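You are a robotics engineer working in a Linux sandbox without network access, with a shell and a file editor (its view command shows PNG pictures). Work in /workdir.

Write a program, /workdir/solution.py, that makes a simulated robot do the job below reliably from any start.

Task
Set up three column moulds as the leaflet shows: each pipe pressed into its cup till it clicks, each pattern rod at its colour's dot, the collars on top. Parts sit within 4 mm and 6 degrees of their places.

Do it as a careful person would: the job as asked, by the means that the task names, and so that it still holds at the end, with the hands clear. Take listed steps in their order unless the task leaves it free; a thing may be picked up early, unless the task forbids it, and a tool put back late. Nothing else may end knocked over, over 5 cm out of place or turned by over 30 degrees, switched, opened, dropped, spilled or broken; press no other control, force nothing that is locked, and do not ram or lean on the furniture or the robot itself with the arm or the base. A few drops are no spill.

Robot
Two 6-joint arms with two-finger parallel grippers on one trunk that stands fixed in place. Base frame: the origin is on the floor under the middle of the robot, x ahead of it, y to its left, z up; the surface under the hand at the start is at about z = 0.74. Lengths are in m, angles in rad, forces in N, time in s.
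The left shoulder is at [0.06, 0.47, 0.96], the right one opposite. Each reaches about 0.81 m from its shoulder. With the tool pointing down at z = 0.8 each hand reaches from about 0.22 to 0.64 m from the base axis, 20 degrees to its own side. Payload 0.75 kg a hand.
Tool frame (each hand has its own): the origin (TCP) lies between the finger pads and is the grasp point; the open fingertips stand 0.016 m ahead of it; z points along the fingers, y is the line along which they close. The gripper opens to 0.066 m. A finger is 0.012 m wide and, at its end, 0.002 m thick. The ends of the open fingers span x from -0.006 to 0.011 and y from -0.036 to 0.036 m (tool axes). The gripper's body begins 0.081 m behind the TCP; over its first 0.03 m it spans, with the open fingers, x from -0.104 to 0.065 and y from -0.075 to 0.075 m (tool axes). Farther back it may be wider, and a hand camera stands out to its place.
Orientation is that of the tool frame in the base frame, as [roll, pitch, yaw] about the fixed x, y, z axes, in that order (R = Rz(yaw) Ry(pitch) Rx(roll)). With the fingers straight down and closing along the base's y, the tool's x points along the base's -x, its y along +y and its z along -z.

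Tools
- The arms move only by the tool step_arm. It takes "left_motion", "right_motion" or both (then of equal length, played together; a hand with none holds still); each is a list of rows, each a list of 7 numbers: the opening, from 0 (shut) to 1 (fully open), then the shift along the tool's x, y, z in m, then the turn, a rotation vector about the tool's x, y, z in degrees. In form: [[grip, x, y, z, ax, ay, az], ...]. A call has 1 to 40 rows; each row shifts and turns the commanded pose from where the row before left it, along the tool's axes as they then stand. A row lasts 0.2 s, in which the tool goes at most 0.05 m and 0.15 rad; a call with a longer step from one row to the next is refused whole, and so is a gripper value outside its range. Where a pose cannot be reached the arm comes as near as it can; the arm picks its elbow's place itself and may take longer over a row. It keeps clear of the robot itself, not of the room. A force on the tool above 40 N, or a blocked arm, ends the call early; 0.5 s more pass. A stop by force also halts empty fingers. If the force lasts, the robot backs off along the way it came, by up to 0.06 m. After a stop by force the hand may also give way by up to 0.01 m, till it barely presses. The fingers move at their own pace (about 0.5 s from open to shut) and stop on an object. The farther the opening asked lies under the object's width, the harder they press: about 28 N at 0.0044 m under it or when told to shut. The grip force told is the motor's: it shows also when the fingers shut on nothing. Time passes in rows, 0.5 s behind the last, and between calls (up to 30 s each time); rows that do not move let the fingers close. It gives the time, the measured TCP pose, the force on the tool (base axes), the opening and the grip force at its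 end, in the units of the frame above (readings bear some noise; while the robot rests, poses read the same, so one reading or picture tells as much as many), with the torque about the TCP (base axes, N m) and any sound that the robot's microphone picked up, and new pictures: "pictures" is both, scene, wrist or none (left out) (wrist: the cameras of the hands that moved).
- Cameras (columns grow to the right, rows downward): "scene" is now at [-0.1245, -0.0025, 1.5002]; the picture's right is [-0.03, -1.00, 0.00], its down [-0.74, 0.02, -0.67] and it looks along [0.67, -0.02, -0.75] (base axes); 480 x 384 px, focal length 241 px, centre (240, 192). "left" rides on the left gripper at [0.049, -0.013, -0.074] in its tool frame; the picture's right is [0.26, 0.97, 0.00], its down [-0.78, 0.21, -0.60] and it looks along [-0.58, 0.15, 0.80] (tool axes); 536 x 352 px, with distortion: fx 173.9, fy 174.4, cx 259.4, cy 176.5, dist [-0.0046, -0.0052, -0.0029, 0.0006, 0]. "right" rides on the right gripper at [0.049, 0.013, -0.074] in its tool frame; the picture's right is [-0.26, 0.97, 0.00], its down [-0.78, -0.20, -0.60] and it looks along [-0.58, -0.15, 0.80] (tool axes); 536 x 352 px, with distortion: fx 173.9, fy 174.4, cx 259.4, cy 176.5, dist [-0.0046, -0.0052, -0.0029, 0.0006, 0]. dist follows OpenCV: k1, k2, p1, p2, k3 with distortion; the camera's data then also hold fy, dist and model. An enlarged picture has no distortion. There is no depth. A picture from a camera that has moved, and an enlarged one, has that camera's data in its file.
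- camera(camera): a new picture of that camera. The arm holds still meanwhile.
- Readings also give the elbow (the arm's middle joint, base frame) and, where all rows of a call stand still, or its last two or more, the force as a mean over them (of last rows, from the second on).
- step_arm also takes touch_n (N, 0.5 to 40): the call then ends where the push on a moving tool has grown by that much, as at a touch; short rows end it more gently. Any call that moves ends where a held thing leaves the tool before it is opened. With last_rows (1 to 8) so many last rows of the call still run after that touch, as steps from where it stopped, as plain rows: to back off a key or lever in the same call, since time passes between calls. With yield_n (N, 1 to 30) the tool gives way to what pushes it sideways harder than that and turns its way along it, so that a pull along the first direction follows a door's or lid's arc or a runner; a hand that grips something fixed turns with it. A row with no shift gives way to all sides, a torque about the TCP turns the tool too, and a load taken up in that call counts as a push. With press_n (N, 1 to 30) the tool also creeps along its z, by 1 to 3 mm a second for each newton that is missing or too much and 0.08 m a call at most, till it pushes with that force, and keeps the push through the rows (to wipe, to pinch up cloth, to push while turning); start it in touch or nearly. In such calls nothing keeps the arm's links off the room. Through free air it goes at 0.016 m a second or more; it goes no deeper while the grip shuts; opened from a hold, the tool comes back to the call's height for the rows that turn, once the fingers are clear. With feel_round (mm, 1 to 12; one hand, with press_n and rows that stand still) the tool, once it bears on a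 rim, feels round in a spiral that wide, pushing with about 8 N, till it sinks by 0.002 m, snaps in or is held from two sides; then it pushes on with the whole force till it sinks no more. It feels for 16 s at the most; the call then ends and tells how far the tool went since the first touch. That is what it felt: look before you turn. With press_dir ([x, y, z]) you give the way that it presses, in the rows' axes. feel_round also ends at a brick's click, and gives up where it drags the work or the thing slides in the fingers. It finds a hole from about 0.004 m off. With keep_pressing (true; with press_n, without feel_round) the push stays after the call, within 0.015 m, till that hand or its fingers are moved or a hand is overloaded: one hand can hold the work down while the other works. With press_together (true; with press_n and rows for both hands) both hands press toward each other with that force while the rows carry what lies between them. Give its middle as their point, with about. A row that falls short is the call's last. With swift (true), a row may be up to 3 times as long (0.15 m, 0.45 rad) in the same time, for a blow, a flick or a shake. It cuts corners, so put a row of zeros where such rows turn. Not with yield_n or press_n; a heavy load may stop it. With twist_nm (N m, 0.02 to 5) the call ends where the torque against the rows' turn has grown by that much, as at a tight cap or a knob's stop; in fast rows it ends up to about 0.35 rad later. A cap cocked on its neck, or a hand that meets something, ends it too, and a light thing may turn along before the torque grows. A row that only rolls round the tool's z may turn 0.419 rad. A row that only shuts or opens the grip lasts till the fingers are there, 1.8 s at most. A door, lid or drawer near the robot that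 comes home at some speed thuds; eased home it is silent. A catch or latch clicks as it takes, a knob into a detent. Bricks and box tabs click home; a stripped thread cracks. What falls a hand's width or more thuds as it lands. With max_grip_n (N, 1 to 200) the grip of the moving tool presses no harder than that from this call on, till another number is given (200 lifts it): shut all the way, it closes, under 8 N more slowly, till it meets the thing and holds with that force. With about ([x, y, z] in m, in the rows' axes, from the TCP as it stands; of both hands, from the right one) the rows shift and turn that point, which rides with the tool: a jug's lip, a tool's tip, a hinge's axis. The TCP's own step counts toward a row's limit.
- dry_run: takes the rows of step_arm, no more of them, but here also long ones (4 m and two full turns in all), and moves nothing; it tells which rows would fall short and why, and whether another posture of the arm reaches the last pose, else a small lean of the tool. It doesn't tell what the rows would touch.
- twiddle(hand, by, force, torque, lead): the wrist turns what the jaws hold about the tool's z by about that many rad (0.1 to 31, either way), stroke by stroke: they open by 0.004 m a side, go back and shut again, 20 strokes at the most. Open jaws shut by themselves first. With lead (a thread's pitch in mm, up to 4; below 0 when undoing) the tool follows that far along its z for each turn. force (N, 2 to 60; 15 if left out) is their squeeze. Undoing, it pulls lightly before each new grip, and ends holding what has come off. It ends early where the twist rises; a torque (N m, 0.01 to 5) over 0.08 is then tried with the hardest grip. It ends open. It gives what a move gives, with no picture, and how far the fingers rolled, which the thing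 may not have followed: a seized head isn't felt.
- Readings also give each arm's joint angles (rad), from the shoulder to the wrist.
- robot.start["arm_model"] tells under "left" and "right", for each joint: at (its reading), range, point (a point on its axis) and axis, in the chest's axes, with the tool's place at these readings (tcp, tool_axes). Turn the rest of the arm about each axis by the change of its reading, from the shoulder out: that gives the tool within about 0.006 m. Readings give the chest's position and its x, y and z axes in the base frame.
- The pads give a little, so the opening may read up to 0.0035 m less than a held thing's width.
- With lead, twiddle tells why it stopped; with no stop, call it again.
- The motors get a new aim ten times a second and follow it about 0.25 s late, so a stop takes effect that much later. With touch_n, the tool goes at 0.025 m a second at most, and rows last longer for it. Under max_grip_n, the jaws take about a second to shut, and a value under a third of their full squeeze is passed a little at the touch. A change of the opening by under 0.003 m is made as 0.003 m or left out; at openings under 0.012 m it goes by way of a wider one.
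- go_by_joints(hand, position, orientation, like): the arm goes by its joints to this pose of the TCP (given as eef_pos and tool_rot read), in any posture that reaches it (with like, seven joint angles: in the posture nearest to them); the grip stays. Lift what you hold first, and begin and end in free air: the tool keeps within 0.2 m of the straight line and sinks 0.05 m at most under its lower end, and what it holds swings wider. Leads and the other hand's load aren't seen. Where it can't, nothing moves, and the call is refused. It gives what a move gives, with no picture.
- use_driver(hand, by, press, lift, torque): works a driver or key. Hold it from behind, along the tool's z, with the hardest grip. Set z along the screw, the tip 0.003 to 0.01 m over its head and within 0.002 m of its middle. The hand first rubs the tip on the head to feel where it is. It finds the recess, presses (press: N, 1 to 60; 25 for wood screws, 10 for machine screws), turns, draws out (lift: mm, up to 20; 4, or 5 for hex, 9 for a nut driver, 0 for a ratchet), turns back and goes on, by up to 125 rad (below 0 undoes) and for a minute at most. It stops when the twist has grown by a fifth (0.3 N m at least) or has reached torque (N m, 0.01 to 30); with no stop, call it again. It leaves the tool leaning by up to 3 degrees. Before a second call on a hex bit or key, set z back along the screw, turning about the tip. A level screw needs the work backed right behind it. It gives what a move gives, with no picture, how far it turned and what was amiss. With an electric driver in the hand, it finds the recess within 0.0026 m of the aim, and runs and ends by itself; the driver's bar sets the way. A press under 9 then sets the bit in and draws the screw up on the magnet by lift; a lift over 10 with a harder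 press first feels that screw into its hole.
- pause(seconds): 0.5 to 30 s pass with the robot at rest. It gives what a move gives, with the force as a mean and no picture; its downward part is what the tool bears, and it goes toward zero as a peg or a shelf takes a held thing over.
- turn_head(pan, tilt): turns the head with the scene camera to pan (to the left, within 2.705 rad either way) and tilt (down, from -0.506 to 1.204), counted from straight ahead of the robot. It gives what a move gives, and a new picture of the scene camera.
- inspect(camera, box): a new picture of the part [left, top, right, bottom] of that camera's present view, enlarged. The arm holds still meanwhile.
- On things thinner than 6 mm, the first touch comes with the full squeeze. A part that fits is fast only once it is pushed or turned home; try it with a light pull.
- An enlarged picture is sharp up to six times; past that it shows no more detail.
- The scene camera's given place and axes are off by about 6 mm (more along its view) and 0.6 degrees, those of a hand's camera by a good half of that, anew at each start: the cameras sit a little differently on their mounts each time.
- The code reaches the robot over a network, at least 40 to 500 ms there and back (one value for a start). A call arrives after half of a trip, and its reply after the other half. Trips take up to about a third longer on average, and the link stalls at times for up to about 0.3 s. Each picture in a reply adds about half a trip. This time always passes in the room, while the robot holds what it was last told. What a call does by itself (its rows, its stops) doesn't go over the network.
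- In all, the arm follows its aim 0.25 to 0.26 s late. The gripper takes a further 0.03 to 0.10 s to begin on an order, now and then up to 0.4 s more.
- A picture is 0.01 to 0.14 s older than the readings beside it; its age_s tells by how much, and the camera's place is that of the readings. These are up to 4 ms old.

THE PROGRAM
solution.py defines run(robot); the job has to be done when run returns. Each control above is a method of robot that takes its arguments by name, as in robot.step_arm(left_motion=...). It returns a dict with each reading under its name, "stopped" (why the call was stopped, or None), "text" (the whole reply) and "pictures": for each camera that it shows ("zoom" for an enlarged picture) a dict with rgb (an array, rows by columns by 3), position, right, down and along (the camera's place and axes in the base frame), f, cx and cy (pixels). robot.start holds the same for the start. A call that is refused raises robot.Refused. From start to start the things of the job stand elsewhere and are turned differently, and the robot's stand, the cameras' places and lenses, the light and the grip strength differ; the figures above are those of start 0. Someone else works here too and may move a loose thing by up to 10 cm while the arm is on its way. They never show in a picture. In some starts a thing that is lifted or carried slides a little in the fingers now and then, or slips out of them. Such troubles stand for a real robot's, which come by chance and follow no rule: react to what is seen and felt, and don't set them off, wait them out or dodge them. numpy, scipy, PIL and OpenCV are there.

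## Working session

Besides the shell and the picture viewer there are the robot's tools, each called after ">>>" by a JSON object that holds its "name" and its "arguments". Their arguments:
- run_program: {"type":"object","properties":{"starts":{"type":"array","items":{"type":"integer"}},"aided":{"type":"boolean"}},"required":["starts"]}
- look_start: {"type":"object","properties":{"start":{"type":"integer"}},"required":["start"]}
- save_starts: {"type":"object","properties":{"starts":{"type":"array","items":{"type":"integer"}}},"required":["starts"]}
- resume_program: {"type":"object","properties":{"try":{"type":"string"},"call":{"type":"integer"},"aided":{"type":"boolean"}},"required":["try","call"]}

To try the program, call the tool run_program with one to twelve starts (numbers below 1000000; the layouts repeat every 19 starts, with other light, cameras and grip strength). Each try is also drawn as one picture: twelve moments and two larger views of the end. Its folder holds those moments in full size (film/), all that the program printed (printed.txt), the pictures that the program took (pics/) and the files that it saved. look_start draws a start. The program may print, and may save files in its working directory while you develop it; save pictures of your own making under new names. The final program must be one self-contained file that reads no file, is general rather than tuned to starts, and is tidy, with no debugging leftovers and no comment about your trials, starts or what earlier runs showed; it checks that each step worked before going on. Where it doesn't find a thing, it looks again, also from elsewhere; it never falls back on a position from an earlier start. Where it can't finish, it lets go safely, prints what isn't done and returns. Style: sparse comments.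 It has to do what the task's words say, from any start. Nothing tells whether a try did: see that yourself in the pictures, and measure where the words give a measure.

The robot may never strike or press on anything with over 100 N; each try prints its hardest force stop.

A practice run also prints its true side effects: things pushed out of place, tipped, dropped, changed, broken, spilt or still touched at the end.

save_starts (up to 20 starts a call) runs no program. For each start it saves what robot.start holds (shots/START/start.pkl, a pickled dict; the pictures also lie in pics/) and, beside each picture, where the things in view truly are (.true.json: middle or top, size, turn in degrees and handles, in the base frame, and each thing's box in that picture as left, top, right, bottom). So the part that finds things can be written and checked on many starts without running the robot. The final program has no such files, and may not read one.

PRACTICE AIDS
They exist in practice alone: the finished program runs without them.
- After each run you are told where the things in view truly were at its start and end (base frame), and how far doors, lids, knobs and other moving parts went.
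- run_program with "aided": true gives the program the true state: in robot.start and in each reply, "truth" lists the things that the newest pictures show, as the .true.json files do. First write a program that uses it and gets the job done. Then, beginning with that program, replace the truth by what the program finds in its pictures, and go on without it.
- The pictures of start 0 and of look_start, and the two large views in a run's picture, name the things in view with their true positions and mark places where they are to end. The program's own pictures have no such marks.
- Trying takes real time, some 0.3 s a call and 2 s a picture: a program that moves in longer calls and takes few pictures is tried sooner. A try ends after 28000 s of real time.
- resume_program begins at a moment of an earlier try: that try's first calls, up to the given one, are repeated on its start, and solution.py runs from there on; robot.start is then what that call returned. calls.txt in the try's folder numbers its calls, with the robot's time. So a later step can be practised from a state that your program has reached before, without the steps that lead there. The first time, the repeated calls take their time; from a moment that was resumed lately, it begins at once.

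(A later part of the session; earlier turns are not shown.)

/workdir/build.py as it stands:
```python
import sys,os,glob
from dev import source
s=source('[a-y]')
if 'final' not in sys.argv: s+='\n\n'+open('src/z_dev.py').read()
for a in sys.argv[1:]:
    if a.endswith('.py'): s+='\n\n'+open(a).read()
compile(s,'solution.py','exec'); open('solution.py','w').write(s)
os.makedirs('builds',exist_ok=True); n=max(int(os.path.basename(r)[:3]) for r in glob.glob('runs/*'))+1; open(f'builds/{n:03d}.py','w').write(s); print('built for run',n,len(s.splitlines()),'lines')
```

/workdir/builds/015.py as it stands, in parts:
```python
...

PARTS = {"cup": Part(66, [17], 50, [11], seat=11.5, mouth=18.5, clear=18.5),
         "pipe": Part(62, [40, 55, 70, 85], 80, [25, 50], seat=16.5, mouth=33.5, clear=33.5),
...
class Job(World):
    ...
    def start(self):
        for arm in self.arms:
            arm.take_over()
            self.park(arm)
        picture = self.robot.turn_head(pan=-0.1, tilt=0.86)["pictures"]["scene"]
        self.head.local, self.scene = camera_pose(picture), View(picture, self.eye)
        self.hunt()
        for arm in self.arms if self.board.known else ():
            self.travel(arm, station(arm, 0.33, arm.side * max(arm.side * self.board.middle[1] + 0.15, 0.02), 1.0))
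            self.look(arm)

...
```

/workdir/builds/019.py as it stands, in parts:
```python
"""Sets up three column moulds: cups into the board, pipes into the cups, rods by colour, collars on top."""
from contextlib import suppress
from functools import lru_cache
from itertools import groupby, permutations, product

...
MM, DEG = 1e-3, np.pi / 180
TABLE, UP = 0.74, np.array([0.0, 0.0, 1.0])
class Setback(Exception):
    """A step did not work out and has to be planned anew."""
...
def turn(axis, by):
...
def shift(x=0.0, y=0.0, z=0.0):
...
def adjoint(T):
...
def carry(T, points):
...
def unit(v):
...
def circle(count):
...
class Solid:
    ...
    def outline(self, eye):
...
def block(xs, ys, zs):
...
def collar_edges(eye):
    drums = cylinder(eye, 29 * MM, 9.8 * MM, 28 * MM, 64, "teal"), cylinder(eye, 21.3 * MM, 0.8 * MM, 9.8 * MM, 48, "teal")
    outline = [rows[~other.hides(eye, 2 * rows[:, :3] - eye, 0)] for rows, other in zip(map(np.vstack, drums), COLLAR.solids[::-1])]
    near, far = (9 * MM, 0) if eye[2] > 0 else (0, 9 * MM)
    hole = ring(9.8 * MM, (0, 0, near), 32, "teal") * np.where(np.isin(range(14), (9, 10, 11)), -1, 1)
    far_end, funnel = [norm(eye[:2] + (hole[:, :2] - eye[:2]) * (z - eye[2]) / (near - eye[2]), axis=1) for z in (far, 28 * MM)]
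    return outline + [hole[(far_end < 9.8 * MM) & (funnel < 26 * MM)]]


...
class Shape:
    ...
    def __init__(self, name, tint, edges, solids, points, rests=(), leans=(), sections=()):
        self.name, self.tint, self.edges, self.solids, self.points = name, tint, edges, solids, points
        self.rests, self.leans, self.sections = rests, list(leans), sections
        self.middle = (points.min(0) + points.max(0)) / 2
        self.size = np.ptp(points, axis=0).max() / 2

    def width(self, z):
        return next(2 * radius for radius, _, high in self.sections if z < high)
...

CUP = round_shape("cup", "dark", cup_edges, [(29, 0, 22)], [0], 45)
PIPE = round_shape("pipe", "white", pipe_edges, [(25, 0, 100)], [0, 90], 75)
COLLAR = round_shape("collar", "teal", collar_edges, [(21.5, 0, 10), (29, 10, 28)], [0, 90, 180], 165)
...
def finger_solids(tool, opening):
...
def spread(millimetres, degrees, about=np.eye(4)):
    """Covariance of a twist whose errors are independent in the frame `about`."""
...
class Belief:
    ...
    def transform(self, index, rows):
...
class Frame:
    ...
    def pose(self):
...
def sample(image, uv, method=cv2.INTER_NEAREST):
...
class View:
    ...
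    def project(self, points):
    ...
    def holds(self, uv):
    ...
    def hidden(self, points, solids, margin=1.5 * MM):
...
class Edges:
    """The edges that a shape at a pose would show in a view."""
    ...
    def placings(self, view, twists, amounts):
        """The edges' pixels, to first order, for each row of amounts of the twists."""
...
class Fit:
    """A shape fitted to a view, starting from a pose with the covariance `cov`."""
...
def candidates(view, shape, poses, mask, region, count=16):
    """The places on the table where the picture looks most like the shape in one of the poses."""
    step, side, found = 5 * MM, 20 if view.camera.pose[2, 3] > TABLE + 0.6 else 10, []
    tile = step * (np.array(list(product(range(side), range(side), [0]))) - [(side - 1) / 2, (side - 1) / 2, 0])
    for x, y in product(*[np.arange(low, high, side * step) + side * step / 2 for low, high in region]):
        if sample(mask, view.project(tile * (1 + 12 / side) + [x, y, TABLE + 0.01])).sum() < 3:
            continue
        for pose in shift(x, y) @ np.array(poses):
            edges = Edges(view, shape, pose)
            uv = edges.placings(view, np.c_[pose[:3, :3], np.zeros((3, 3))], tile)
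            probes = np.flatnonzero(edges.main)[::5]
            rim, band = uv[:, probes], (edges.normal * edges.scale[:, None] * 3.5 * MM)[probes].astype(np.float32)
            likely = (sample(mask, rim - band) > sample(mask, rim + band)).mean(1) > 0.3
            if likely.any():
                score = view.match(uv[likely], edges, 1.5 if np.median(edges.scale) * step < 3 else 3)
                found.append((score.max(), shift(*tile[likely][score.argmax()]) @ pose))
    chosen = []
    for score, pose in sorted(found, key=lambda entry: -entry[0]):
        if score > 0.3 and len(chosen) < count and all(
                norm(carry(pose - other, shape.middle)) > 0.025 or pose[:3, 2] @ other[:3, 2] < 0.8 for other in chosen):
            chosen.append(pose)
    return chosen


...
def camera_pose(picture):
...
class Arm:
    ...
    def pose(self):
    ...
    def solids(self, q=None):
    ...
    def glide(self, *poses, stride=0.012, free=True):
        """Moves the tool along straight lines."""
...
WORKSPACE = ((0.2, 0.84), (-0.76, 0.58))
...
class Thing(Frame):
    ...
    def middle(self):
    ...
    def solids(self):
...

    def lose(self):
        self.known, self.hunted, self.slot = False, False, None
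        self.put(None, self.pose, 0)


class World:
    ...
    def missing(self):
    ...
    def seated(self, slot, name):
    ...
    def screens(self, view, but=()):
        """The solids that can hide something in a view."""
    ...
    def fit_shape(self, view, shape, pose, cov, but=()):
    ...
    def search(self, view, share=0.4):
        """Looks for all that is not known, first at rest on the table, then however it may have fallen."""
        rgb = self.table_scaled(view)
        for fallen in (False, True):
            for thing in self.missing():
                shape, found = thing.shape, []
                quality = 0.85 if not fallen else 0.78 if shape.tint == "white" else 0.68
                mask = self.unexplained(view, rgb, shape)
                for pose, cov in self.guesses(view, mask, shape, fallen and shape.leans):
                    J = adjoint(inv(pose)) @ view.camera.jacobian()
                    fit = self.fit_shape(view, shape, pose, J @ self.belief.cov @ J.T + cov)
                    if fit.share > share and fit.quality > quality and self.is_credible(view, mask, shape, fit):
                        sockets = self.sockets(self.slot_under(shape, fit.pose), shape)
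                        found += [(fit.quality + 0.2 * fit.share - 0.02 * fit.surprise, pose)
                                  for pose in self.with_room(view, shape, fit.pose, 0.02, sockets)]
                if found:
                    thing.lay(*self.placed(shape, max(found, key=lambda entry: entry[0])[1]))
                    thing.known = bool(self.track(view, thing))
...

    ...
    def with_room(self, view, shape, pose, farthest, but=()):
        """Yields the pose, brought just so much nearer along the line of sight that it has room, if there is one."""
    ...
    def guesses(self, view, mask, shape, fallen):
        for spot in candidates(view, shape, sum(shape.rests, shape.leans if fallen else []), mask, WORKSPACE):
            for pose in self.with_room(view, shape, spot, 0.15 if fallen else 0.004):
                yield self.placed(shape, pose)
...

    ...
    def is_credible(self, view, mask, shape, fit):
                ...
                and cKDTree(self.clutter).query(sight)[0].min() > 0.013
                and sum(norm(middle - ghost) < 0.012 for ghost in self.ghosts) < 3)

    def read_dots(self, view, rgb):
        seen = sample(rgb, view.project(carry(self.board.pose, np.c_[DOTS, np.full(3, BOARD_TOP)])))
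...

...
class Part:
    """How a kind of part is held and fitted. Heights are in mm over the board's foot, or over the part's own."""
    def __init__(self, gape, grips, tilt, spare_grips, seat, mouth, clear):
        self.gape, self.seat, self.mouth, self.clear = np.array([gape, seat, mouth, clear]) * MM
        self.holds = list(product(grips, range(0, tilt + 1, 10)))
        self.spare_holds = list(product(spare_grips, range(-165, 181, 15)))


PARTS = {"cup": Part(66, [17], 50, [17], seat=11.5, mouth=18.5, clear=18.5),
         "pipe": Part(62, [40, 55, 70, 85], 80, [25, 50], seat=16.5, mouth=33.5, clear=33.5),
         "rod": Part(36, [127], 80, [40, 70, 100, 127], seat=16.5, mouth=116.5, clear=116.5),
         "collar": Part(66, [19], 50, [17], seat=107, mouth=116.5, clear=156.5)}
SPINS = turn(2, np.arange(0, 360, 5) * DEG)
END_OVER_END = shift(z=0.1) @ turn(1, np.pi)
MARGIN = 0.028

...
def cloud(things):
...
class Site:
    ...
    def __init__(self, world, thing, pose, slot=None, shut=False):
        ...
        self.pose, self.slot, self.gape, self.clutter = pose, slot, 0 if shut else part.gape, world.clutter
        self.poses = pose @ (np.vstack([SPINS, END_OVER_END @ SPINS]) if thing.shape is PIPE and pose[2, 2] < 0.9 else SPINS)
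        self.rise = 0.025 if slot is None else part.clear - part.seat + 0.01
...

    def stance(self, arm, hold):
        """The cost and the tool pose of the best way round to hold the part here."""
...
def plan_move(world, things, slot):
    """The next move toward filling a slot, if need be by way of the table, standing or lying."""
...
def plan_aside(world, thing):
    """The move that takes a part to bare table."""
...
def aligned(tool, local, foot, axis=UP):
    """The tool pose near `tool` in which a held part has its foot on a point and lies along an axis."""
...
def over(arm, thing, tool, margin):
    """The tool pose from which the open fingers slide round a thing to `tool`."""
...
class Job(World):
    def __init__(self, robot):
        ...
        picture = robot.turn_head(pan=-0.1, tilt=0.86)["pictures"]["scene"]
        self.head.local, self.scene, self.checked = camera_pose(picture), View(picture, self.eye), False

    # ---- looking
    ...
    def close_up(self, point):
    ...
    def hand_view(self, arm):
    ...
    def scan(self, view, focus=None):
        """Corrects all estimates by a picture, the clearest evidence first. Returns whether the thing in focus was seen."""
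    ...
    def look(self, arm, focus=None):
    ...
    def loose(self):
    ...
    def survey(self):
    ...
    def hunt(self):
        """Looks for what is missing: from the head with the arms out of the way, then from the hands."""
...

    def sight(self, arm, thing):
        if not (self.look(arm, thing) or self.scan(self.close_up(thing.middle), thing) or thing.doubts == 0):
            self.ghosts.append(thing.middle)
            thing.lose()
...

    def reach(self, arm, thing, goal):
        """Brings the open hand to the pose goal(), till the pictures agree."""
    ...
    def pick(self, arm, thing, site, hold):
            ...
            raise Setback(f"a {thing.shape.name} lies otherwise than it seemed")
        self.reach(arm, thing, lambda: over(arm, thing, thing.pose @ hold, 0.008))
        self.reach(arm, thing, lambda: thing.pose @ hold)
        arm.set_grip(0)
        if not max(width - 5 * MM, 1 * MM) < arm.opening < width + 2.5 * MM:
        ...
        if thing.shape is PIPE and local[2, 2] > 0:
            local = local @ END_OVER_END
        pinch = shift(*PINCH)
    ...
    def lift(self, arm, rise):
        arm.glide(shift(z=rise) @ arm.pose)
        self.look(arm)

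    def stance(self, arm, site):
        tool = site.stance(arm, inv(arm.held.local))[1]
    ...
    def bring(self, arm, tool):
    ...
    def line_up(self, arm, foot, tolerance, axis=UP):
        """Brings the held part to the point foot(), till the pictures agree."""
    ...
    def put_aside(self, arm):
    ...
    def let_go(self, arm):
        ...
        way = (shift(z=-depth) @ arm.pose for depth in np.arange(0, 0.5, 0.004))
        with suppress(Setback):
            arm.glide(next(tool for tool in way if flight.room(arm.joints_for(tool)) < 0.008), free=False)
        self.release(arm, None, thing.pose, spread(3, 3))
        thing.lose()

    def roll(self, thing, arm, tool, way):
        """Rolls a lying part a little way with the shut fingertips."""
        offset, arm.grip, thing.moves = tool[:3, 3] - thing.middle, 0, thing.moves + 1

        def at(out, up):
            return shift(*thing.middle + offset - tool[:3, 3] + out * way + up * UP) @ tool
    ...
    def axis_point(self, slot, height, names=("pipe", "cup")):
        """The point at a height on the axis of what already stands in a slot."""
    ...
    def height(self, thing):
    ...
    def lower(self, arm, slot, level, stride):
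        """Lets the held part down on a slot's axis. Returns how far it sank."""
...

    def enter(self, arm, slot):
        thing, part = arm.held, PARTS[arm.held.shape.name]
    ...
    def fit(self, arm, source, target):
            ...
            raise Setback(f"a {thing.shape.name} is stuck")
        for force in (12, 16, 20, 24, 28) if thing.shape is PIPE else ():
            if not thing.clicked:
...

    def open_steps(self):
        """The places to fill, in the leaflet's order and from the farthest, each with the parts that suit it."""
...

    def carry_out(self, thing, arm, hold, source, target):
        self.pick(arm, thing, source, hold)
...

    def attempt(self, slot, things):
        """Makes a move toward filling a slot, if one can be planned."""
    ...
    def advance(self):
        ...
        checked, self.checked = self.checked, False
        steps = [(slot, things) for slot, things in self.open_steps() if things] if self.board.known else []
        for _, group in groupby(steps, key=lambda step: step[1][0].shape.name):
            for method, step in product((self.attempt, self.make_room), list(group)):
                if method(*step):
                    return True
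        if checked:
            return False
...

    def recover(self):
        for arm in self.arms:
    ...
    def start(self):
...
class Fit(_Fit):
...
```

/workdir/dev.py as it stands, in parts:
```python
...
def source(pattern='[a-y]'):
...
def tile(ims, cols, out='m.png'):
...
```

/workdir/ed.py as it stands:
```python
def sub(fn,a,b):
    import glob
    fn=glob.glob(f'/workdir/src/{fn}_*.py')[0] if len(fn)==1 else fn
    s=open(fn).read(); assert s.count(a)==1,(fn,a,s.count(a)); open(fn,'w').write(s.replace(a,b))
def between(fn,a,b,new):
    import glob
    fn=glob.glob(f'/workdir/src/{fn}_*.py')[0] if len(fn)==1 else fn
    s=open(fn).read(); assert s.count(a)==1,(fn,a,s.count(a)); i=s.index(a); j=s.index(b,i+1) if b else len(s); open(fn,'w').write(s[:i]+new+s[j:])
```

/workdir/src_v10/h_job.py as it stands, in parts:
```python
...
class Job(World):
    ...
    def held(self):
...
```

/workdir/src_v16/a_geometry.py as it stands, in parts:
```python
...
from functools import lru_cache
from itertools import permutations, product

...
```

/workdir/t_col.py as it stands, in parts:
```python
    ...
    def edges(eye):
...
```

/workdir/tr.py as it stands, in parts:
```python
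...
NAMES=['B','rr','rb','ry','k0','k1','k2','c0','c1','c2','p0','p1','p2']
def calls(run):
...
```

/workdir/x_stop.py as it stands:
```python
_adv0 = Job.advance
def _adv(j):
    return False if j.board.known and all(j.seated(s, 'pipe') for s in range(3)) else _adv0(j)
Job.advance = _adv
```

View /workdir/m.png

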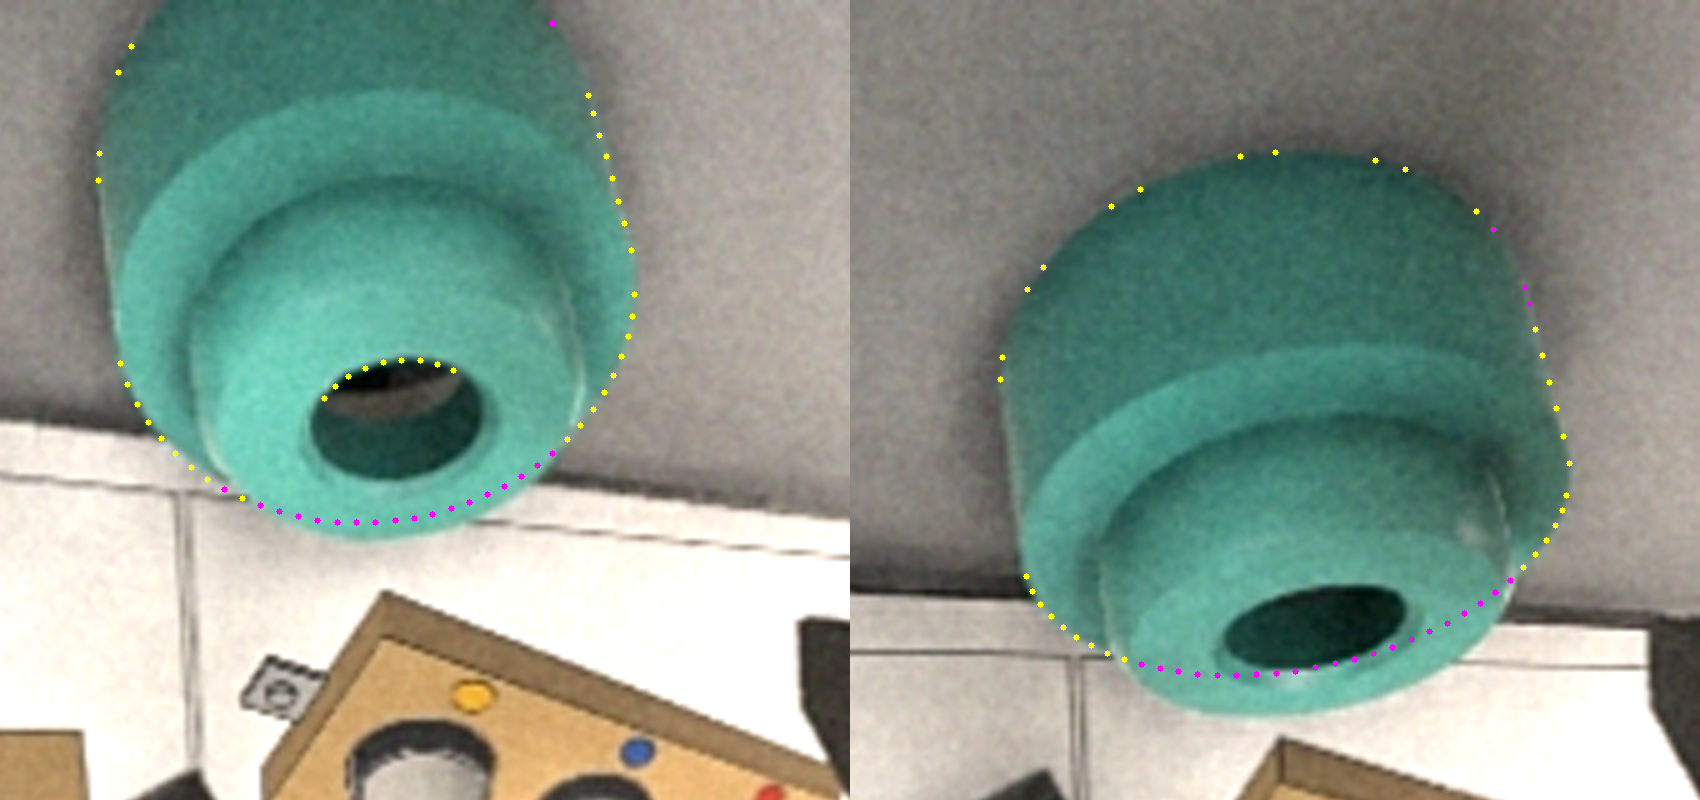

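```bash
cd /workdir; python3 - <<'E'
from ed import *
sub('b','zip(map(np.vstack, drums), COLLAR.solids[::-1])]','zip(map(np.vstack, drums), COLLAR.solids)]')
sub('b','''        self.size = np.ptp(points, axis=0).max() / 2
''','''        self.size = np.ptp(points, axis=0).max() / 2
        self.end_over_end = shift(z=2 * self.middle[2]) @ turn(1, np.pi)
''')
sub('b','[(29, 0, 22)], [0], 45)','[(29, 0, 22)], [0, 90, 180], 75)')
sub('g','END_OVER_END = shift(z=0.1) @ turn(1, np.pi)\n','')
sub('g','END_OVER_END @ SPINS','PIPE.end_over_end @ SPINS')
sub('h','local = local @ END_OVER_END','local = local @ PIPE.end_over_end')
sub('g','"cup": Part(66, [17], 50, [17],','"cup": Part(66, [17], 50, [11],')
sub('f','''    def lose(self):''','''    def turn_over(self):
        self.local = self.local @ self.shape.end_over_end
        self.belief.transform(self.index, adjoint(self.shape.end_over_end) @ np.eye(len(self.belief.cov))[self.index])

    def lose(self):''')
sub('f','''        for spot in candidates(view, shape, sum(shape.rests, shape.leans if fallen else []), mask, WORKSPACE):
''','''        # a cup's outline is the same either way up, so it counts as upright till it is seen from close by
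        rests = shape.rests[:2] if shape is CUP else shape.rests
        for spot in candidates(view, shape, sum(rests, shape.leans if fallen else []), mask, WORKSPACE):
''')
sub('f','''                and sum(norm(middle - ghost) < 0.012 for ghost in self.ghosts) < 3)
''','''                and self.ghosts_at(middle) < 3)

    def ghosts_at(self, point):
        """How often a thing seemed to lie here and did not."""
        return sum(norm(point - ghost) < 0.012 for ghost in self.ghosts)

    def is_other_way_up(self, view, cup):
        """The open end of a cup shows a rim that is brighter than what is inside it; the closed end is even."""
        facing = unit(carry(inv(cup.pose), view.camera.pose[:3, 3]) - CUP.middle)[2]
        rim, inside = [carry(cup.pose, (circle(24) * radius + 21.8 * (facing > 0) * UP) * MM) for radius in (27.5, 24.5)]
        seen = view.holds(view.project(rim)) & ~view.hidden(rim, self.screens(view, [cup]))
        if abs(facing) < 0.5 or seen.mean() < 0.6:
            return False
        rim, inside = [sample(view.rgb, view.project(points[seen]), cv2.INTER_LINEAR).mean(1) + 1 for points in (rim, inside)]
        return np.median(rim / inside) < 1.05 if facing > 0 else np.median(rim / inside) > 1.22
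''')
sub('d','''            edges = Edges(view, shape, pose)
            uv = edges.placings(view, np.c_[pose[:3, :3], np.zeros((3, 3))], tile)
            probes = np.flatnonzero(edges.main)[::5]
''','''            edges = Edges(view, shape, pose)
            probes = np.flatnonzero(edges.main)[::5]
            if len(probes) < 3:
                continue
            uv = edges.placings(view, np.c_[pose[:3, :3], np.zeros((3, 3))], tile)
''')
between('h','    def sight(self, arm, thing):','            self.ghosts.append','''    def check_side(self, arm, thing):
        if thing.shape is CUP and self.is_other_way_up(self.hand_view(arm), thing):
            thing.turn_over()
            raise Setback("a cup is the other way up")

    def sight(self, arm, thing):
        seen = self.look(arm, thing)
        if seen is None or not seen and self.ghosts_at(thing.middle):
            seen = self.scan(self.close_up(thing.middle), thing) or thing.doubts == 0
        if not seen:
''')
sub('h','''        self.reach(arm, thing, lambda: over(arm, thing, thing.pose @ hold, 0.008))
''','''        self.reach(arm, thing, lambda: over(arm, thing, thing.pose @ hold, 0.008))
        self.check_side(arm, thing)
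''')
sub('h','''        arm.glide(shift(z=rise) @ arm.pose)
        self.look(arm)
''','''        arm.glide(shift(z=rise) @ arm.pose)
        if self.look(arm, arm.held):
            self.check_side(arm, arm.held)
''')
between('h','    def enter(self, arm, slot):','        for force in (12','''    def insert(self, arm, slot):
        """Lowers the held part into a slot, and lines it up anew wherever it sticks."""
        thing, part = arm.held, PARTS[arm.held.shape.name]
        for again in range(6):
            if again or self.height(thing) > part.inside:
                self.line_up(arm, lambda: self.axis_point(slot, part.mouth + 7 * MM), 2.5 * MM)
                self.lower(arm, slot, max(part.seat - 2 * MM, part.mouth - 9 * MM), 0.004)
            while part.seat + 3 * MM < self.height(thing) < part.inside:
                if self.lower(arm, slot, max(part.seat - 1 * MM, self.height(thing) - 0.04), 0.008) < 1.5 * MM:
                    break
            if self.height(thing) < min(part.seat + 0.01, part.inside):
                return
        if thing.shape is PIPE:
            self.seated(slot, "cup").slot = None
        raise Setback(f"a {thing.shape.name} did not go in")

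    def fit(self, arm, source, target):
        thing, part, slot = arm.held, PARTS[arm.held.shape.name], target.slot
        if source.slot != slot or self.height(thing) > part.inside:
            self.lift(arm, source.rise)
            self.bring(arm, aligned(self.stance(arm, target), thing.local, self.axis_point(slot, part.clear)))
            if part.clear > part.mouth:
                self.line_up(arm, lambda: self.axis_point(slot, part.clear + 6 * MM, ["rod"]), 3 * MM)
        self.insert(arm, slot)
''')
sub('g','''        self.holds = list(product(grips''','''        self.inside = self.mouth - 3.5 * MM
        self.holds = list(product(grips''')
sub('h','''        steps = [(slot, things) for slot, things in self.open_steps() if things] if self.board.known else []
        for _, group in groupby(steps, key=lambda step: step[1][0].shape.name):
            for method, step in product((self.attempt, self.make_room), list(group)):
                if method(*step):
                    return True
''','''        for name in PARTS if self.board.known else ():
            for method, (slot, things) in product((self.attempt, self.make_room), self.open_steps(name)):
                if things and self.tries[name, slot] < 14:
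                    self.tries[name, slot] += 1
                    if method(slot, things):
                        return True
''')
between('h','    def open_steps(self):','    def carry_out','''    def open_steps(self, name):
        """The slots that are ready for a kind of part, the farthest first, each with the parts that suit it."""
        def distance(slot):
            return min(norm(self.axis_point(slot, 0, ()) - arm.shoulder[:3, 3]) for arm in self.arms)

        earlier = list(PARTS)[:list(PARTS).index(name)]
        for slot in sorted(range(3), key=distance, reverse=True):
            if not self.seated(slot, name) and all(self.seated(slot, before) for before in earlier):
                yield slot, [thing for thing in self.loose() if thing.shape.name == name
                             and (name != "rod" or thing.shape.tint == self.dots[slot])]

''')
sub('a','from itertools import groupby, permutations, product','from itertools import permutations, product')
sub('a','from contextlib import suppress','from collections import Counter\nfrom contextlib import suppress')
sub('h','''        self.head.local, self.scene, self.checked = camera_pose(picture), View(picture, self.eye), False
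''','''        self.head.local, self.scene = camera_pose(picture), View(picture, self.eye)
        self.checked, self.tries = False, Counter()
''')
E
grep -n "END_OVER\|\.enter\|open_steps" src/*.py *.py | grep -v "^solution" | cut -c1-140; cat t_survey.py | head -30
```

```text
src/h_job.py:333:    def open_steps(self, name):
src/h_job.py:388:            for method, (slot, things) in product((self.attempt, self.make_room), self.open_steps(name)):
t_fly.py:12:                if t.shape is PIPE and local[2,2]>0: local=local@END_OVER_END
from dev import *
import sys,time,types
exec(source('[a-g]')); exec(open('viz.py').read())
R=[f'runs/007_start{s}' for s in range(10)]+[f'runs/008_start{s}' for s in range(10,19)]
def mosaic(P,f):
    lo=np.min([-np.array([p['cx'],p['cy']])*f/p['f'] for p in P],0); hi=np.max([(np.array([480,384])-[p['cx'],p['cy']])*f/p['f'] for p in P],0)
    size=tuple((hi-lo).astype(int)); out=np.zeros(size[::-1]+(3,),'u1')
    for p in P:
        k=f/p['f']; M=np.array([[k,0,(0.5-p['cx'])*k-lo[0]-0.5],[0,k,(0.5-p['cy'])*k-lo[1]-0.5]])
        cv2.warpAffine(p['rgb'],M,size,out,cv2.INTER_CUBIC,cv2.BORDER_TRANSPARENT)
    return dict(P[0],rgb=out,f=f,cx=-lo[0],cy=-lo[1])
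def setup(s):
    L=[l for l in load(R[s]) if l[0]!='go_by_joints']
    w=World(types.SimpleNamespace(start=L[0][2]))
    for a in w.arms: a.take_readings(L[2][2])
    w.head.local=camera_pose(L[2][2]['pictures']['scene'])
    Z=[l[2]['pictures']['zoom'] for l in L[3:7]]
    return w,View(mosaic(Z,Z[2]['f']),w.eye),L
if __name__=='__main__':
  ims=[]
  for s in map(int,sys.argv[1:]):
    w,v,L=setup(s); t0=time.time(); w.search(v); truth=L[2][2]['truth']+L[0][2]['truth']
    E=truth_errors(w,truth); print(s,'f',int(v.focal[0]),'t%.1f'%(time.time()-t0),'board',w.board.pose[:2,3]/MM,'missing',[n for n,d in E if d is None],'max err %.1f'%max(norm(d) for n,d in E if d is not None),end=' | ')
    ims.append(overlay(w,v,1))
    for l in L[7:9]:
        for a in w.arms:
            a.take_readings(l[2]); hv=View(l[2]['pictures'][a.name],a.camera); m=w.check_mount(hv,a)
            res=[w.track(hv,t) for t in w.things()]; print(int(m),''.join({True:'+',False:'X',None:'.'}[r] for r in res),end=' ')
            if len(sys.argv)==2: ims.append(overlay(w,hv,1.4))
    D=np.array([d for n,d in truth_errors(w,truth) if d is not None]); print('| mean',D.mean(0)[:2],'sd',D.std(0)[:2])
```

```bash
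cd /workdir; sed -i 's/END_OVER_END/PIPE.end_over_end/' t_fly.py; python3 - <<'E'
from ed import *
between('h','    def attempt(self, slot, things):','    def recover(self):','''    def plan_step(self, slot, things):
        """A move toward filling a slot; whatever has fallen on the slot comes first."""
        seat = self.axis_point(slot, 0, ())[:2]
        strays = [thing for thing in self.loose() if norm(cloud([thing])[:, :2] - seat, axis=1).min() < 0.034]
        for choice in [strays] if strays else ([thing for thing in things if thing.moves], things):
            move = plan_move(self, [thing for thing in choice if thing in things], slot)
            move = move or next(filter(None, (plan_aside(self, thing) for thing in strays)), None)
            if move:
                return partial(self.carry_out, *move)

    def plan_room(self, slot, things):
        """For a part that can't be taken: a roll into the open, or a move of its neighbour."""
        near = cKDTree(np.vstack([cloud(things), self.axis_point(slot, 0, ())])[:, :2])
        for thing in self.loose():
            if near.query(cloud([thing])[:, :2])[0].min() < 0.045:
                plan, action = (plan_roll, self.roll) if thing in things else (plan_aside, self.carry_out)
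                move = plan(self, thing)
                if move:
                    return partial(action, *move)

    def next_action(self):
        for name in PARTS if self.board.known else ():
            for plan, (slot, things) in product((self.plan_step, self.plan_room), self.open_steps(name)):
                action = things and self.tries[name, slot] < 14 and plan(slot, things)
                if action:
                    self.tries[name, slot] += 1
                    return action

    def advance(self):
        """Makes one move, or a last check of the table. Returns False once nothing is left to do."""
        for arm in self.arms:
            if arm.held:
                self.put_aside(arm)
        if not all(thing.hunted for thing in self.missing()):
            self.hunt()
        elif any(thing.doubts > 1 for thing in self.loose()):
            self.survey()
            return True
        action = self.next_action()
        if not action and self.checked:
            return False
        self.checked = not action
        (action or self.hunt)()
        return True

''')
sub('a','from functools import lru_cache','from functools import lru_cache, partial')
sub('h','''        with suppress(Setback):
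            self.start()
        setbacks = 0
        for _ in range(90):
            try:
                if setbacks > 20 or not self.advance():
                    break
            except (Setback, self.robot.Refused) as why:
                print("setback:", why)
''','''        with suppress(Setback):
            self.start()
        setbacks = 0
        for _ in range(120):
            try:
                if setbacks > 30 or not self.advance():
                    break
            except Exception as why:
                print("setback:", why)
''')
open('src/z_dev.py','a').write('''_adv1 = Job.advance
def _advance(j):
    try: return _adv1(j)
    except Setback: raise
    except Exception: print(_tb.format_exc()[-500:]); raise
Job.advance = _advance
''')
E
export OMP_NUM_THREADS=1; (python3 t_survey.py 0 1 2 3 4 5 6 7 8 9 > o1.txt 2>&1 &  python3 t_survey.py 10 11 12 13 14 15 16 17 18 > o2.txt 2>&1; wait); cat o1.txt o2.txt | cut -c1-190
```

```text
0 f 711 t20.2 board [ 515.43 -126.41] missing [] max err 10.7 | 1 +.+....++++++ 1 ++++++.+..+.. 1 +.......++.++ 1 +++...+.+..+. | mean [ 5.79 -6.33] sd [1.75 1.21]
1 f 712 t18.3 board [518.55 -18.23] missing [] max err 11.8 | 1 ++..+..++++++ 1 .+++++++..... 1 +++...+.++++. 1 +++.+.+.+.... | mean [8.72 1.45] sd [1.62 1.15]
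2 f 709 t18.7 board [ 513.64 -126.29] missing [] max err 16.2 | 1 ...+...++++++ 1 +++++++..++.. 1 +.......+..+. 1 +.+.+++.+.... | mean [ 4.2  -5.88] sd [1.65 1.38]
3 f 710 t16.7 board [ 499.83 -173.08] missing [] max err 12.1 | 1 ........X.+++ 1 ++++.+.+++.+. 1 +.......+.+.+ 1 +++..++.+.+.+ | mean [-9.27 -2.61] sd [1.  0.6]
4 f 708 t15.6 board [497.33 -25.93] missing [] max err 16.2 | 1 +.+....++++++ 1 .++++++..+... 1 +++..+.++.+++ 1 +++.++..+.... | mean [-11.21  -5.75] sd [1.73 1.  ]
5 f 706 t15.4 board [ 511.8  -235.33] missing [] max err 18.7 | 1 .......++++++ 1 +++++..+...+. 1 +.......+++.+ 1 +++.+.+..++.. | mean [  2.44 -14.12] sd [3.52 2.29]
6 f 709 t16.3 board [ 514.05 -332.96] missing [] max err 16.3 | 1 .........++++ 1 ++..+++++++.+ 1 .........+.++ 1 +++.+++..+.++ | mean [  5.01 -12.39] sd [0.99 0.91]
7 f 709 t16.4 board [ 512.   -167.63] missing [] max err 6.4 | 1 .+.....++.+++ 1 ++.++.+.++... 1 ++.....+..+.+ 1 +++.++++..+.+ | mean [2.02 2.59] sd [1.82 1.01]
8 f 709 t15.9 board [ 560.26 -122.79] missing [] max err 3.8 | 1 +.+..+.+.++++ 1 ++++.++.+.... 1 +......+.+.++ 1 +++.++++..... | mean [ 0.75 -2.74] sd [0.71 0.7 ]
9 f 711 t14.9 board [509.9  -12.85] missing [] max err 8.6 | 1 +......+++++. 1 .+++++++..... 1 +.+.+...++++. 1 +.+.++....... | mean [0.69 7.05] sd [0.54 0.63]
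10 f 711 t20.7 board [ 498.5  -319.49] missing [] max err 12.9 | 1 .........++++ 1 ++.++++.++++. 1 .......+.++.+ 1 +++++.++.++.+ | mean [-10.49   0.69] sd [1.12 0.8 ]
11 f 711 t18.5 board [ 511.19 -168.88] missing [] max err 6.2 | 1 ........X++++ 1 +++++.+..+... 1 +.+.....++.++ 1 ++++++..++... | mean [1.86 1.08] sd [2.12 1.49]
12 f 716 t17.8 board [ 561.6  -229.81] missing [] max err 12.5 | 1 .......X..+++ 1 +++++++.+++.. 1 +......++.+++ 1 ++++++.+....+ | mean [ 2.23 -9.  ] sd [1.44 1.11]
13 f 712 t17.3 board [ 514.32 -229.14] missing [] max err 13.3 | 1 .......++++++ 1 +.++++.+.+... 1 +......++..++ 1 +++.++.++...+ | mean [ 4.26 -8.46] sd [1.53 0.94]
14 f 713 t15.4 board [ 513.09 -217.03] missing [] max err 7.3 | 1 +....+.++++++ 1 +++++.+.+++.. 1 +......+...++ 1 +.+.+.+..+.+. | mean [3.43 2.68] sd [2.06 1.01]
15 f 710 t15.7 board [517.47 -19.99] missing [] max err 20.4 | 1 +.+..+.++++++ 1 .++.+++..+... 1 ++.....++.+.. 1 ++...++.+.... | mean [ 8.21 -0.23] sd [2.51 0.93]
16 f 710 t16.0 board [501.68 -25.09] missing [] max err 11.5 | 1 +.+....+++.++ 1 .++++++.+.... 1 +.++..++.++++ 1 +.++..++..... | mean [-7.72 -5.19] sd [1.5  0.74]
17 f 711 t16.9 board [512.13 -12.79] missing [] max err 8.9 | 1 +.+...++++++. 1 .++++++..+.+. 1 ++.....++.+.+ 1 +++.+.+.+.... | mean [2.36 6.75] sd [0.65 0.89]
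18 f 716 t16.2 board [505.89 -25.2 ] missing [] max err 7.9 | 1 +....+.+++.++ 1 .++++++.+.... 1 +.+....+..++. 1 +++..+++..... | mean [-3.56 -5.49] sd [0.77 0.85]
```

```bash
cd /workdir; export OMP_NUM_THREADS=1; python3 t_re.py 019_start21:44 019_start20:44,592 019_start24:77,79 019_start23:527 016_start6:469 2>&1 | cut -c1-300
```

```text
019_start21 44 t5 [('cup', False)] | c(-5 2 21) 4° q0.82 s0.60 !2.4 NO | c(-5 -84 21) 3° q0.82 s0.60 !2.4 NO | c(-4 89 20) 4° q0.78 s0.59 !2.3 NO | c(27 -287 29) 43° q0.70 s1.00 !0.7 NO | c(266 53 29) 90° q0.69 s1.00 !1.4 NO
019_start20 44 t5 [('cup', True)] | c(-53 38 33) 99° q1.00 s1.00 !1.9 ok | c(-48 38 27) 0° q0.98 s0.94 !2.6 ok | c(-50 38 29) 39° q0.92 s1.00 !2.3 ok | c(-49 38 29) 74° q0.92 s1.00 !1.8 ok | c(-4 87 21) 4° q0.87 s0.59 !2.2 NO
019_start20 592 t1 [('collar', True)] | c(63 -164 24) 89° q0.97 s0.92 !1.6 ok | c(66 -165 12) 0° q0.96 s0.94 !0.4 ok | c(75 -167 13) 179° q0.85 s0.94 !0.4 ok
019_start24 77 t7 [('cup', False)] | c(27 100 40) 86° q0.91 s0.69 !4.8 ok | c(6 104 62) 43° q0.73 s1.00 !0.9 NO
019_start24 79 t9 [('cup', False)] | 
019_start23 527 t1 [('collar', True)] | c(170 -79 13) 179° q1.00 s0.71 !0.6 ok
016_start6 469 t4 [('collar', False)] | 
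```

```bash
cd /workdir; export OMP_NUM_THREADS=1; python3 - <<'E'
from ed import *
sub('b','[0, 90, 180], 75)','[0, 90, 180], 90)')
sub('f','shape.rests[:2] if shape is CUP','shape.rests[:1] if shape is CUP')
sub('f','''                        found += [(fit.quality + 0.2 * fit.share - 0.02 * fit.surprise, pose)
                                  for pose in self.with_room(view, shape, fit.pose, 0.02, sockets)]
''','''                        score = fit.quality + 0.2 * fit.share - 0.02 * fit.surprise + 0.07 * abs(fit.pose[2, 2])
                        found += [(score, pose) for pose in self.with_room(view, shape, fit.pose, 0.02, sockets)]
''')
E
cat > t_side.py <<'E'
from tr import *
import types
exec(source('[a-d]'))
R={}
for run in sorted(glob.glob('runs/01[69]_*'))+sorted(glob.glob('runs/013_*')):
    C=calls(run)
    for n,c in enumerate(C):
        if c['name']!='camera': continue
        h=c['kw']['camera']; p=c['r']['pictures'][h]
        last={k['i']:k for m,k in c['notes'] if m=='track' and NAMES[k['i']][0]=='k' and norm(k['cam'][:3,3]-k['pose'][:3,3])<0.16 and ('reach' in k['stack'] or 'lift' in k['stack'])}
        for i,k in last.items():
            v=View(p,types.SimpleNamespace(pose=k['cam'])); op=[d for d in C[:n] if d['name']=='step_arm' and isinstance(d['r'],dict)][-1]['r'][h+'_opening']
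            tool=k['cam']@inv(inv(np.block([[Rotation.from_euler('xyz',C[0]['r'][h+'_tool_rot']).as_matrix(),np.array(C[0]['r'][h+'_eef_pos'])[:,None]],[np.array([[0,0,0,1]])]]))@np.block([[np.array([C[0]['r']['pictures'][h][a] for a in('right','down','along')]).T,np.array(C[0]['r']['pictures'][h]['position'])[:,None]],[np.array([[0,0,0,1]])]]))
            S=finger_solids(tool,op); cov=spread(3,2,shift(*COLLAR.middle))
            a=Fit(v,COLLAR,k['pose'],cov,S); b=Fit(v,COLLAR,k['pose']@COLLAR.end_over_end,cov,S)
            R.setdefault(('held' if k['held'] is not None else 'loose',round(k['pose'][2,2])),[]).append((a.quality,b.quality,a.quality-b.quality,a.share,k['q']))
for key,X in R.items(): X=np.array(X); print(key,len(X),*[np.percentile(X[:,j],[0,10,50,100]) for j in range(5)])
E
python3 t_side.py
```

```text
('loose', 1) 130 [0.39 0.75 0.97 1.  ] [0.26 0.52 0.65 0.94] [-0.26  0.12  0.29  0.5 ] [0.23 0.47 1.   1.  ] [0.45 0.75 0.97 1.  ]
('held', 1) 44 [0.85 0.88 0.97 1.  ] [0.47 0.55 0.7  0.85] [0.12 0.19 0.26 0.49] [0.84 0.85 0.88 0.94] [0.69 0.91 1.   1.  ]
('loose', -1) 6 [0.53 0.72 0.96 1.  ] [0.24 0.27 0.62 1.  ] [0.   0.04 0.2  0.61] [1. 1. 1. 1.] [0.34 0.35 0.78 1.  ]
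('held', -1) 1 [1. 1. 1. 1.] [0.95 0.95 0.95 0.95] [0.05 0.05 0.05 0.05] [0.94 0.94 0.94 0.94] [1. 1. 1. 1.]
('loose', 0) 7 [0.18 0.22 0.37 0.92] [0.37 0.39 0.44 0.51] [-0.29 -0.19 -0.05  0.47] [1. 1. 1. 1.] [0.1  0.13 0.33 0.7 ]
('held', 0) 1 [0.95 0.95 0.95 0.95] [0.58 0.58 0.58 0.58] [0.36 0.36 0.36 0.36] [0.88 0.88 0.88 0.88] [0.72 0.72 0.72 0.72]
```

```bash
cd /workdir; python3 - <<'E'
from ed import *
between('f','    def is_other_way_up(self, view, cup):','    def read_dots','''    def is_other_way_up(self, view, thing):
        """A collar tells by its outline. A cup's open end has a rim that is brighter than what is inside it."""
        if thing.shape is COLLAR:
            same, other = [self.fit_shape(view, COLLAR, pose, spread(3, 2, shift(*COLLAR.middle)), [thing]).quality
                           for pose in (thing.pose, thing.pose @ COLLAR.end_over_end)]
            return other > max(same + 0.1, 0.8)
        facing = unit(carry(inv(thing.pose), view.camera.pose[:3, 3]) - CUP.middle)[2]
        rings = [carry(thing.pose, (circle(24) * radius + 21.8 * (facing > 0) * UP) * MM) for radius in (27.5, 24.5)]
        seen = view.holds(view.project(rings[0])) & ~view.hidden(rings[0], self.screens(view, [thing]))
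        if abs(facing) < 0.5 or seen.mean() < 0.6:
            return False
        rim, inside = [sample(view.rgb, view.project(points[seen]), cv2.INTER_LINEAR).mean(1) + 1 for points in rings]
        return np.median(rim / inside) < 1.05 if facing > 0 else np.median(rim / inside) > 1.22

''')
sub('h','''        if thing.shape is CUP and self.is_other_way_up(self.hand_view(arm), thing):
            thing.turn_over()
            raise Setback("a cup is the other way up")''','''        if thing.shape in (CUP, COLLAR) and self.is_other_way_up(self.hand_view(arm), thing):
            thing.turn_over()
            raise Setback(f"a {thing.shape.name} is the other way up")''')
E
sed -i "s/'pipe'/'cup'/" x_stop.py; python3 build.py x_stop.py
```

```text
built for run 20 1745 lines
```

>>> {"name": "resume_program", "arguments": {"try": "019_start21", "call": 46, "aided": true}}

```text
start 21: the program ran to its end; ended at 395 s after 224 calls; force stops 0; side effects: none; picture: runs/020_start21/film.png
truly, at the start (base frame, m): end cup middle [0.394, 0.005, 0.751], turned 88.0 degrees; red pattern rod middle [0.395, -0.215, 0.81], turned 166.0 degrees; pouring collar middle [0.415, -0.41, 0.754], turned -118.0 degrees; end cup middle [0.452, 0.086, 0.751], turned -97.0 degrees; blue pattern rod middle [0.564, -0.276, 0.81], turned -98.0 degrees; pouring collar middle [0.55, -0.414, 0.754], turned 125.0 degrees; end cup middle [0.608, 0.051, 0.751], turned -117.0 degrees; yellow pattern rod middle [0.299, -0.225, 0.81], turned -180.0 degrees; pouring collar middle [0.727, -0.374, 0.754], turned 139.0 degrees; mould pipe middle [0.322, 0.17, 0.765], turned -10.0 degrees; mould pipe middle [0.43, 0.21, 0.765], turned -109.0 degrees; mould pipe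 middle [0.637, 0.203, 0.765], turned 132.0 degrees; letter t middle [0.562, 0.324, 0.759], turned -90.0 degrees; letter r middle [0.562, 0.366, 0.759], turned -90.0 degrees; letter e middle [0.606, 0.324, 0.759], turned -90.0 degrees; brass letter holder middle [0.453, 0.45, 0.76], turned -90.0 degrees
truly, at the end (base frame, m): end cup middle [0.518, -0.031, 0.763], turned -115.0 degrees; red pattern rod middle [0.395, -0.215, 0.81], turned 166.0 degrees; pouring collar middle [0.415, -0.41, 0.754], turned -118.0 degrees; end cup middle [0.519, -0.12, 0.763], turned 102.0 degrees; blue pattern rod middle [0.564, -0.276, 0.81], turned -98.0 degrees; pouring collar middle [0.55, -0.414, 0.754], turned 125.0 degrees; end cup middle [0.517, -0.207, 0.763], turned -68.0 degrees; yellow pattern rod middle [0.299, -0.225, 0.81], turned -180.0 degrees; pouring collar middle [0.727, -0.374, 0.754], turned 139.0 degrees; mould pipe middle [0.322, 0.17, 0.765], turned -10.0 degrees; mould pipe middle [0.43, 0.21, 0.765], turned -109.0 degrees; mould pipe middle [0.637, 0.203, 0.765], turned 132.0 degrees; honey lip balm middle [0.372, -0.6, 0.776], turned -90.0 degrees; rose lip balm middle [0.372, -0.554, 0.776], turned -90.0 degrees; mint lip balm middle [0.372, -0.646, 0.776], turned -40.0 degrees; mint lip balm middle [0.418, -0.6, 0.776], turned -90.0 degrees
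setback: a cup is the other way up
setback: a cup is the other way up
not done: the pipe of mould 1 from the left is not in place
not done: the pipe of mould 2 from the left is not in place
not done: the pipe of mould 3 from the left is not in place
not done: the rod of mould 1 from the left is not in place
not done: the rod of mould 2 from the left is not in place
not done: the rod of mould 3 from the left is not in place
not done: the collar of mould 1 from the left is not in place
not done: the collar of mould 2 from the left is not in place
not done: the collar of mould 3 from the left is not in place
```

```bash
cd /workdir; python3 rp.py 020 -a | cut -c1-500; python3 - <<'E'
import sys; sys.argv=['x']
from tr import *
C=calls('020_start21'); S={}
for n,c in enumerate(C):
    T=c['r'].get('truth') if isinstance(c['r'],dict) else None; T=(T['things'] if isinstance(T,dict) else T) or []
    s=sorted((round(t['centre'][1],2),t.get('tilt')) for t in T if 'end cup' in t['name'])
    if s and any(m=='move' for m,k in c['notes']): print(n,s)
ms=[n for n,c in enumerate(C) if c['name']=='camera' and any(m=='track' and k['held'] is not None for m,k in c['notes'])]
print(ms)
E
```

```text
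== 020_start21 221 21 c2 r t20 h17 c0>S0; 
  32 [a cup is the other way up]; 47 c2 r t-135 h11 c1>T90; 69 c2 r t50 h17 c2>S0; 94 c0 r t29 h17 c0>S1; 
  105 [a cup is the other way up]; 120 c0 l t-135 h11 c1>T90; 143 c0 r t50 h17 c2>S1; 170 c1 l t40 h17 c1>T0; 193 c1 r t0 h17 c0>S2
21 [(-0.02, 180), (0.05, 0), (0.09, 0)]
69 [(-0.07, 90), (0.05, 0), (0.09, 0)]
94 [(-0.03, 0), (0.05, 0), (0.09, 0)]
120 [(-0.03, 0), (0.05, 0), (0.08, 0)]
143 [(-0.03, 0), (0.04, 90), (0.05, 0)]
170 [(-0.12, 180), (-0.03, 0), (0.05, 0)]
193 [(-0.12, 180), (-0.11, 0), (-0.03, 0)]
[31, 35, 38, 41, 44, 57, 60, 63, 66, 79, 82, 85, 88, 104, 108, 111, 114, 117, 131, 134, 137, 140, 155, 158, 161, 164, 181, 184, 187, 190, 204, 207, 210, 213]
```

```bash
cd /workdir; python3 - <<'E'
import sys; sys.argv=['x']
from tr import *
import types
exec(source('[a-d]'))
C=calls('020_start21'); ims=[]
for n,c in enumerate(C):
    if c['name']=='camera' and C[n-1]['name']=='camera' and not any(m=='search' for m,k in c['notes']):
        K=[k for m,k in C[n-1]['notes'] if m=='track' and NAMES[k['i']][0]=='c']
        if not K: continue
        k=min(K[::-1],key=lambda k:norm(k['cam'][:3,3]-k['pose'][:3,3])//0.01); p=list(c['r']['pictures'].values())[0]; v=View(p,types.SimpleNamespace(pose=k['cam']))
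        facing=unit(carry(inv(k['pose']),k['cam'][:3,3])-CUP.middle)[2]; out=[]
        for T in (k['pose'],k['fit']):
            R=[v.project(carry(T,(circle(24)*r+21.8*(facing>0)*UP)*MM)) for r in (27.5,24.5)]; a,b=[sample(v.rgb,u,cv2.INTER_LINEAR).mean(1)+1 for u in R]; out.append(np.median(a/b))
        R=[v.project(carry(k['pose'],(circle(24)*r+21.8*(facing>0)*UP)*MM)) for r in (27.5,24.5)]
        mid=R[0].mean(0); s=300/(1.7*np.ptp(R[0],axis=0).max()); M=np.c_[np.eye(2)*s,150-s*mid]; im=np.clip(cv2.warpAffine(p['rgb'],M,(300,300),flags=cv2.INTER_CUBIC)*2.5,0,255).astype('u1')
        for u in np.vstack(R): cv2.circle(im,tuple((u*s+M[:,2]).astype(int)),1,(255,255,0),-1)
        cv2.putText(im,'%d %s f%.2f %.2f %.2f'%(n,'H' if k['held'] is not None else '',facing,*out),(3,14),0,0.55,(255,0,0),1,cv2.LINE_AA); ims.append(im)
tile(ims[:15],5)
E
```

```text
(no output)
```

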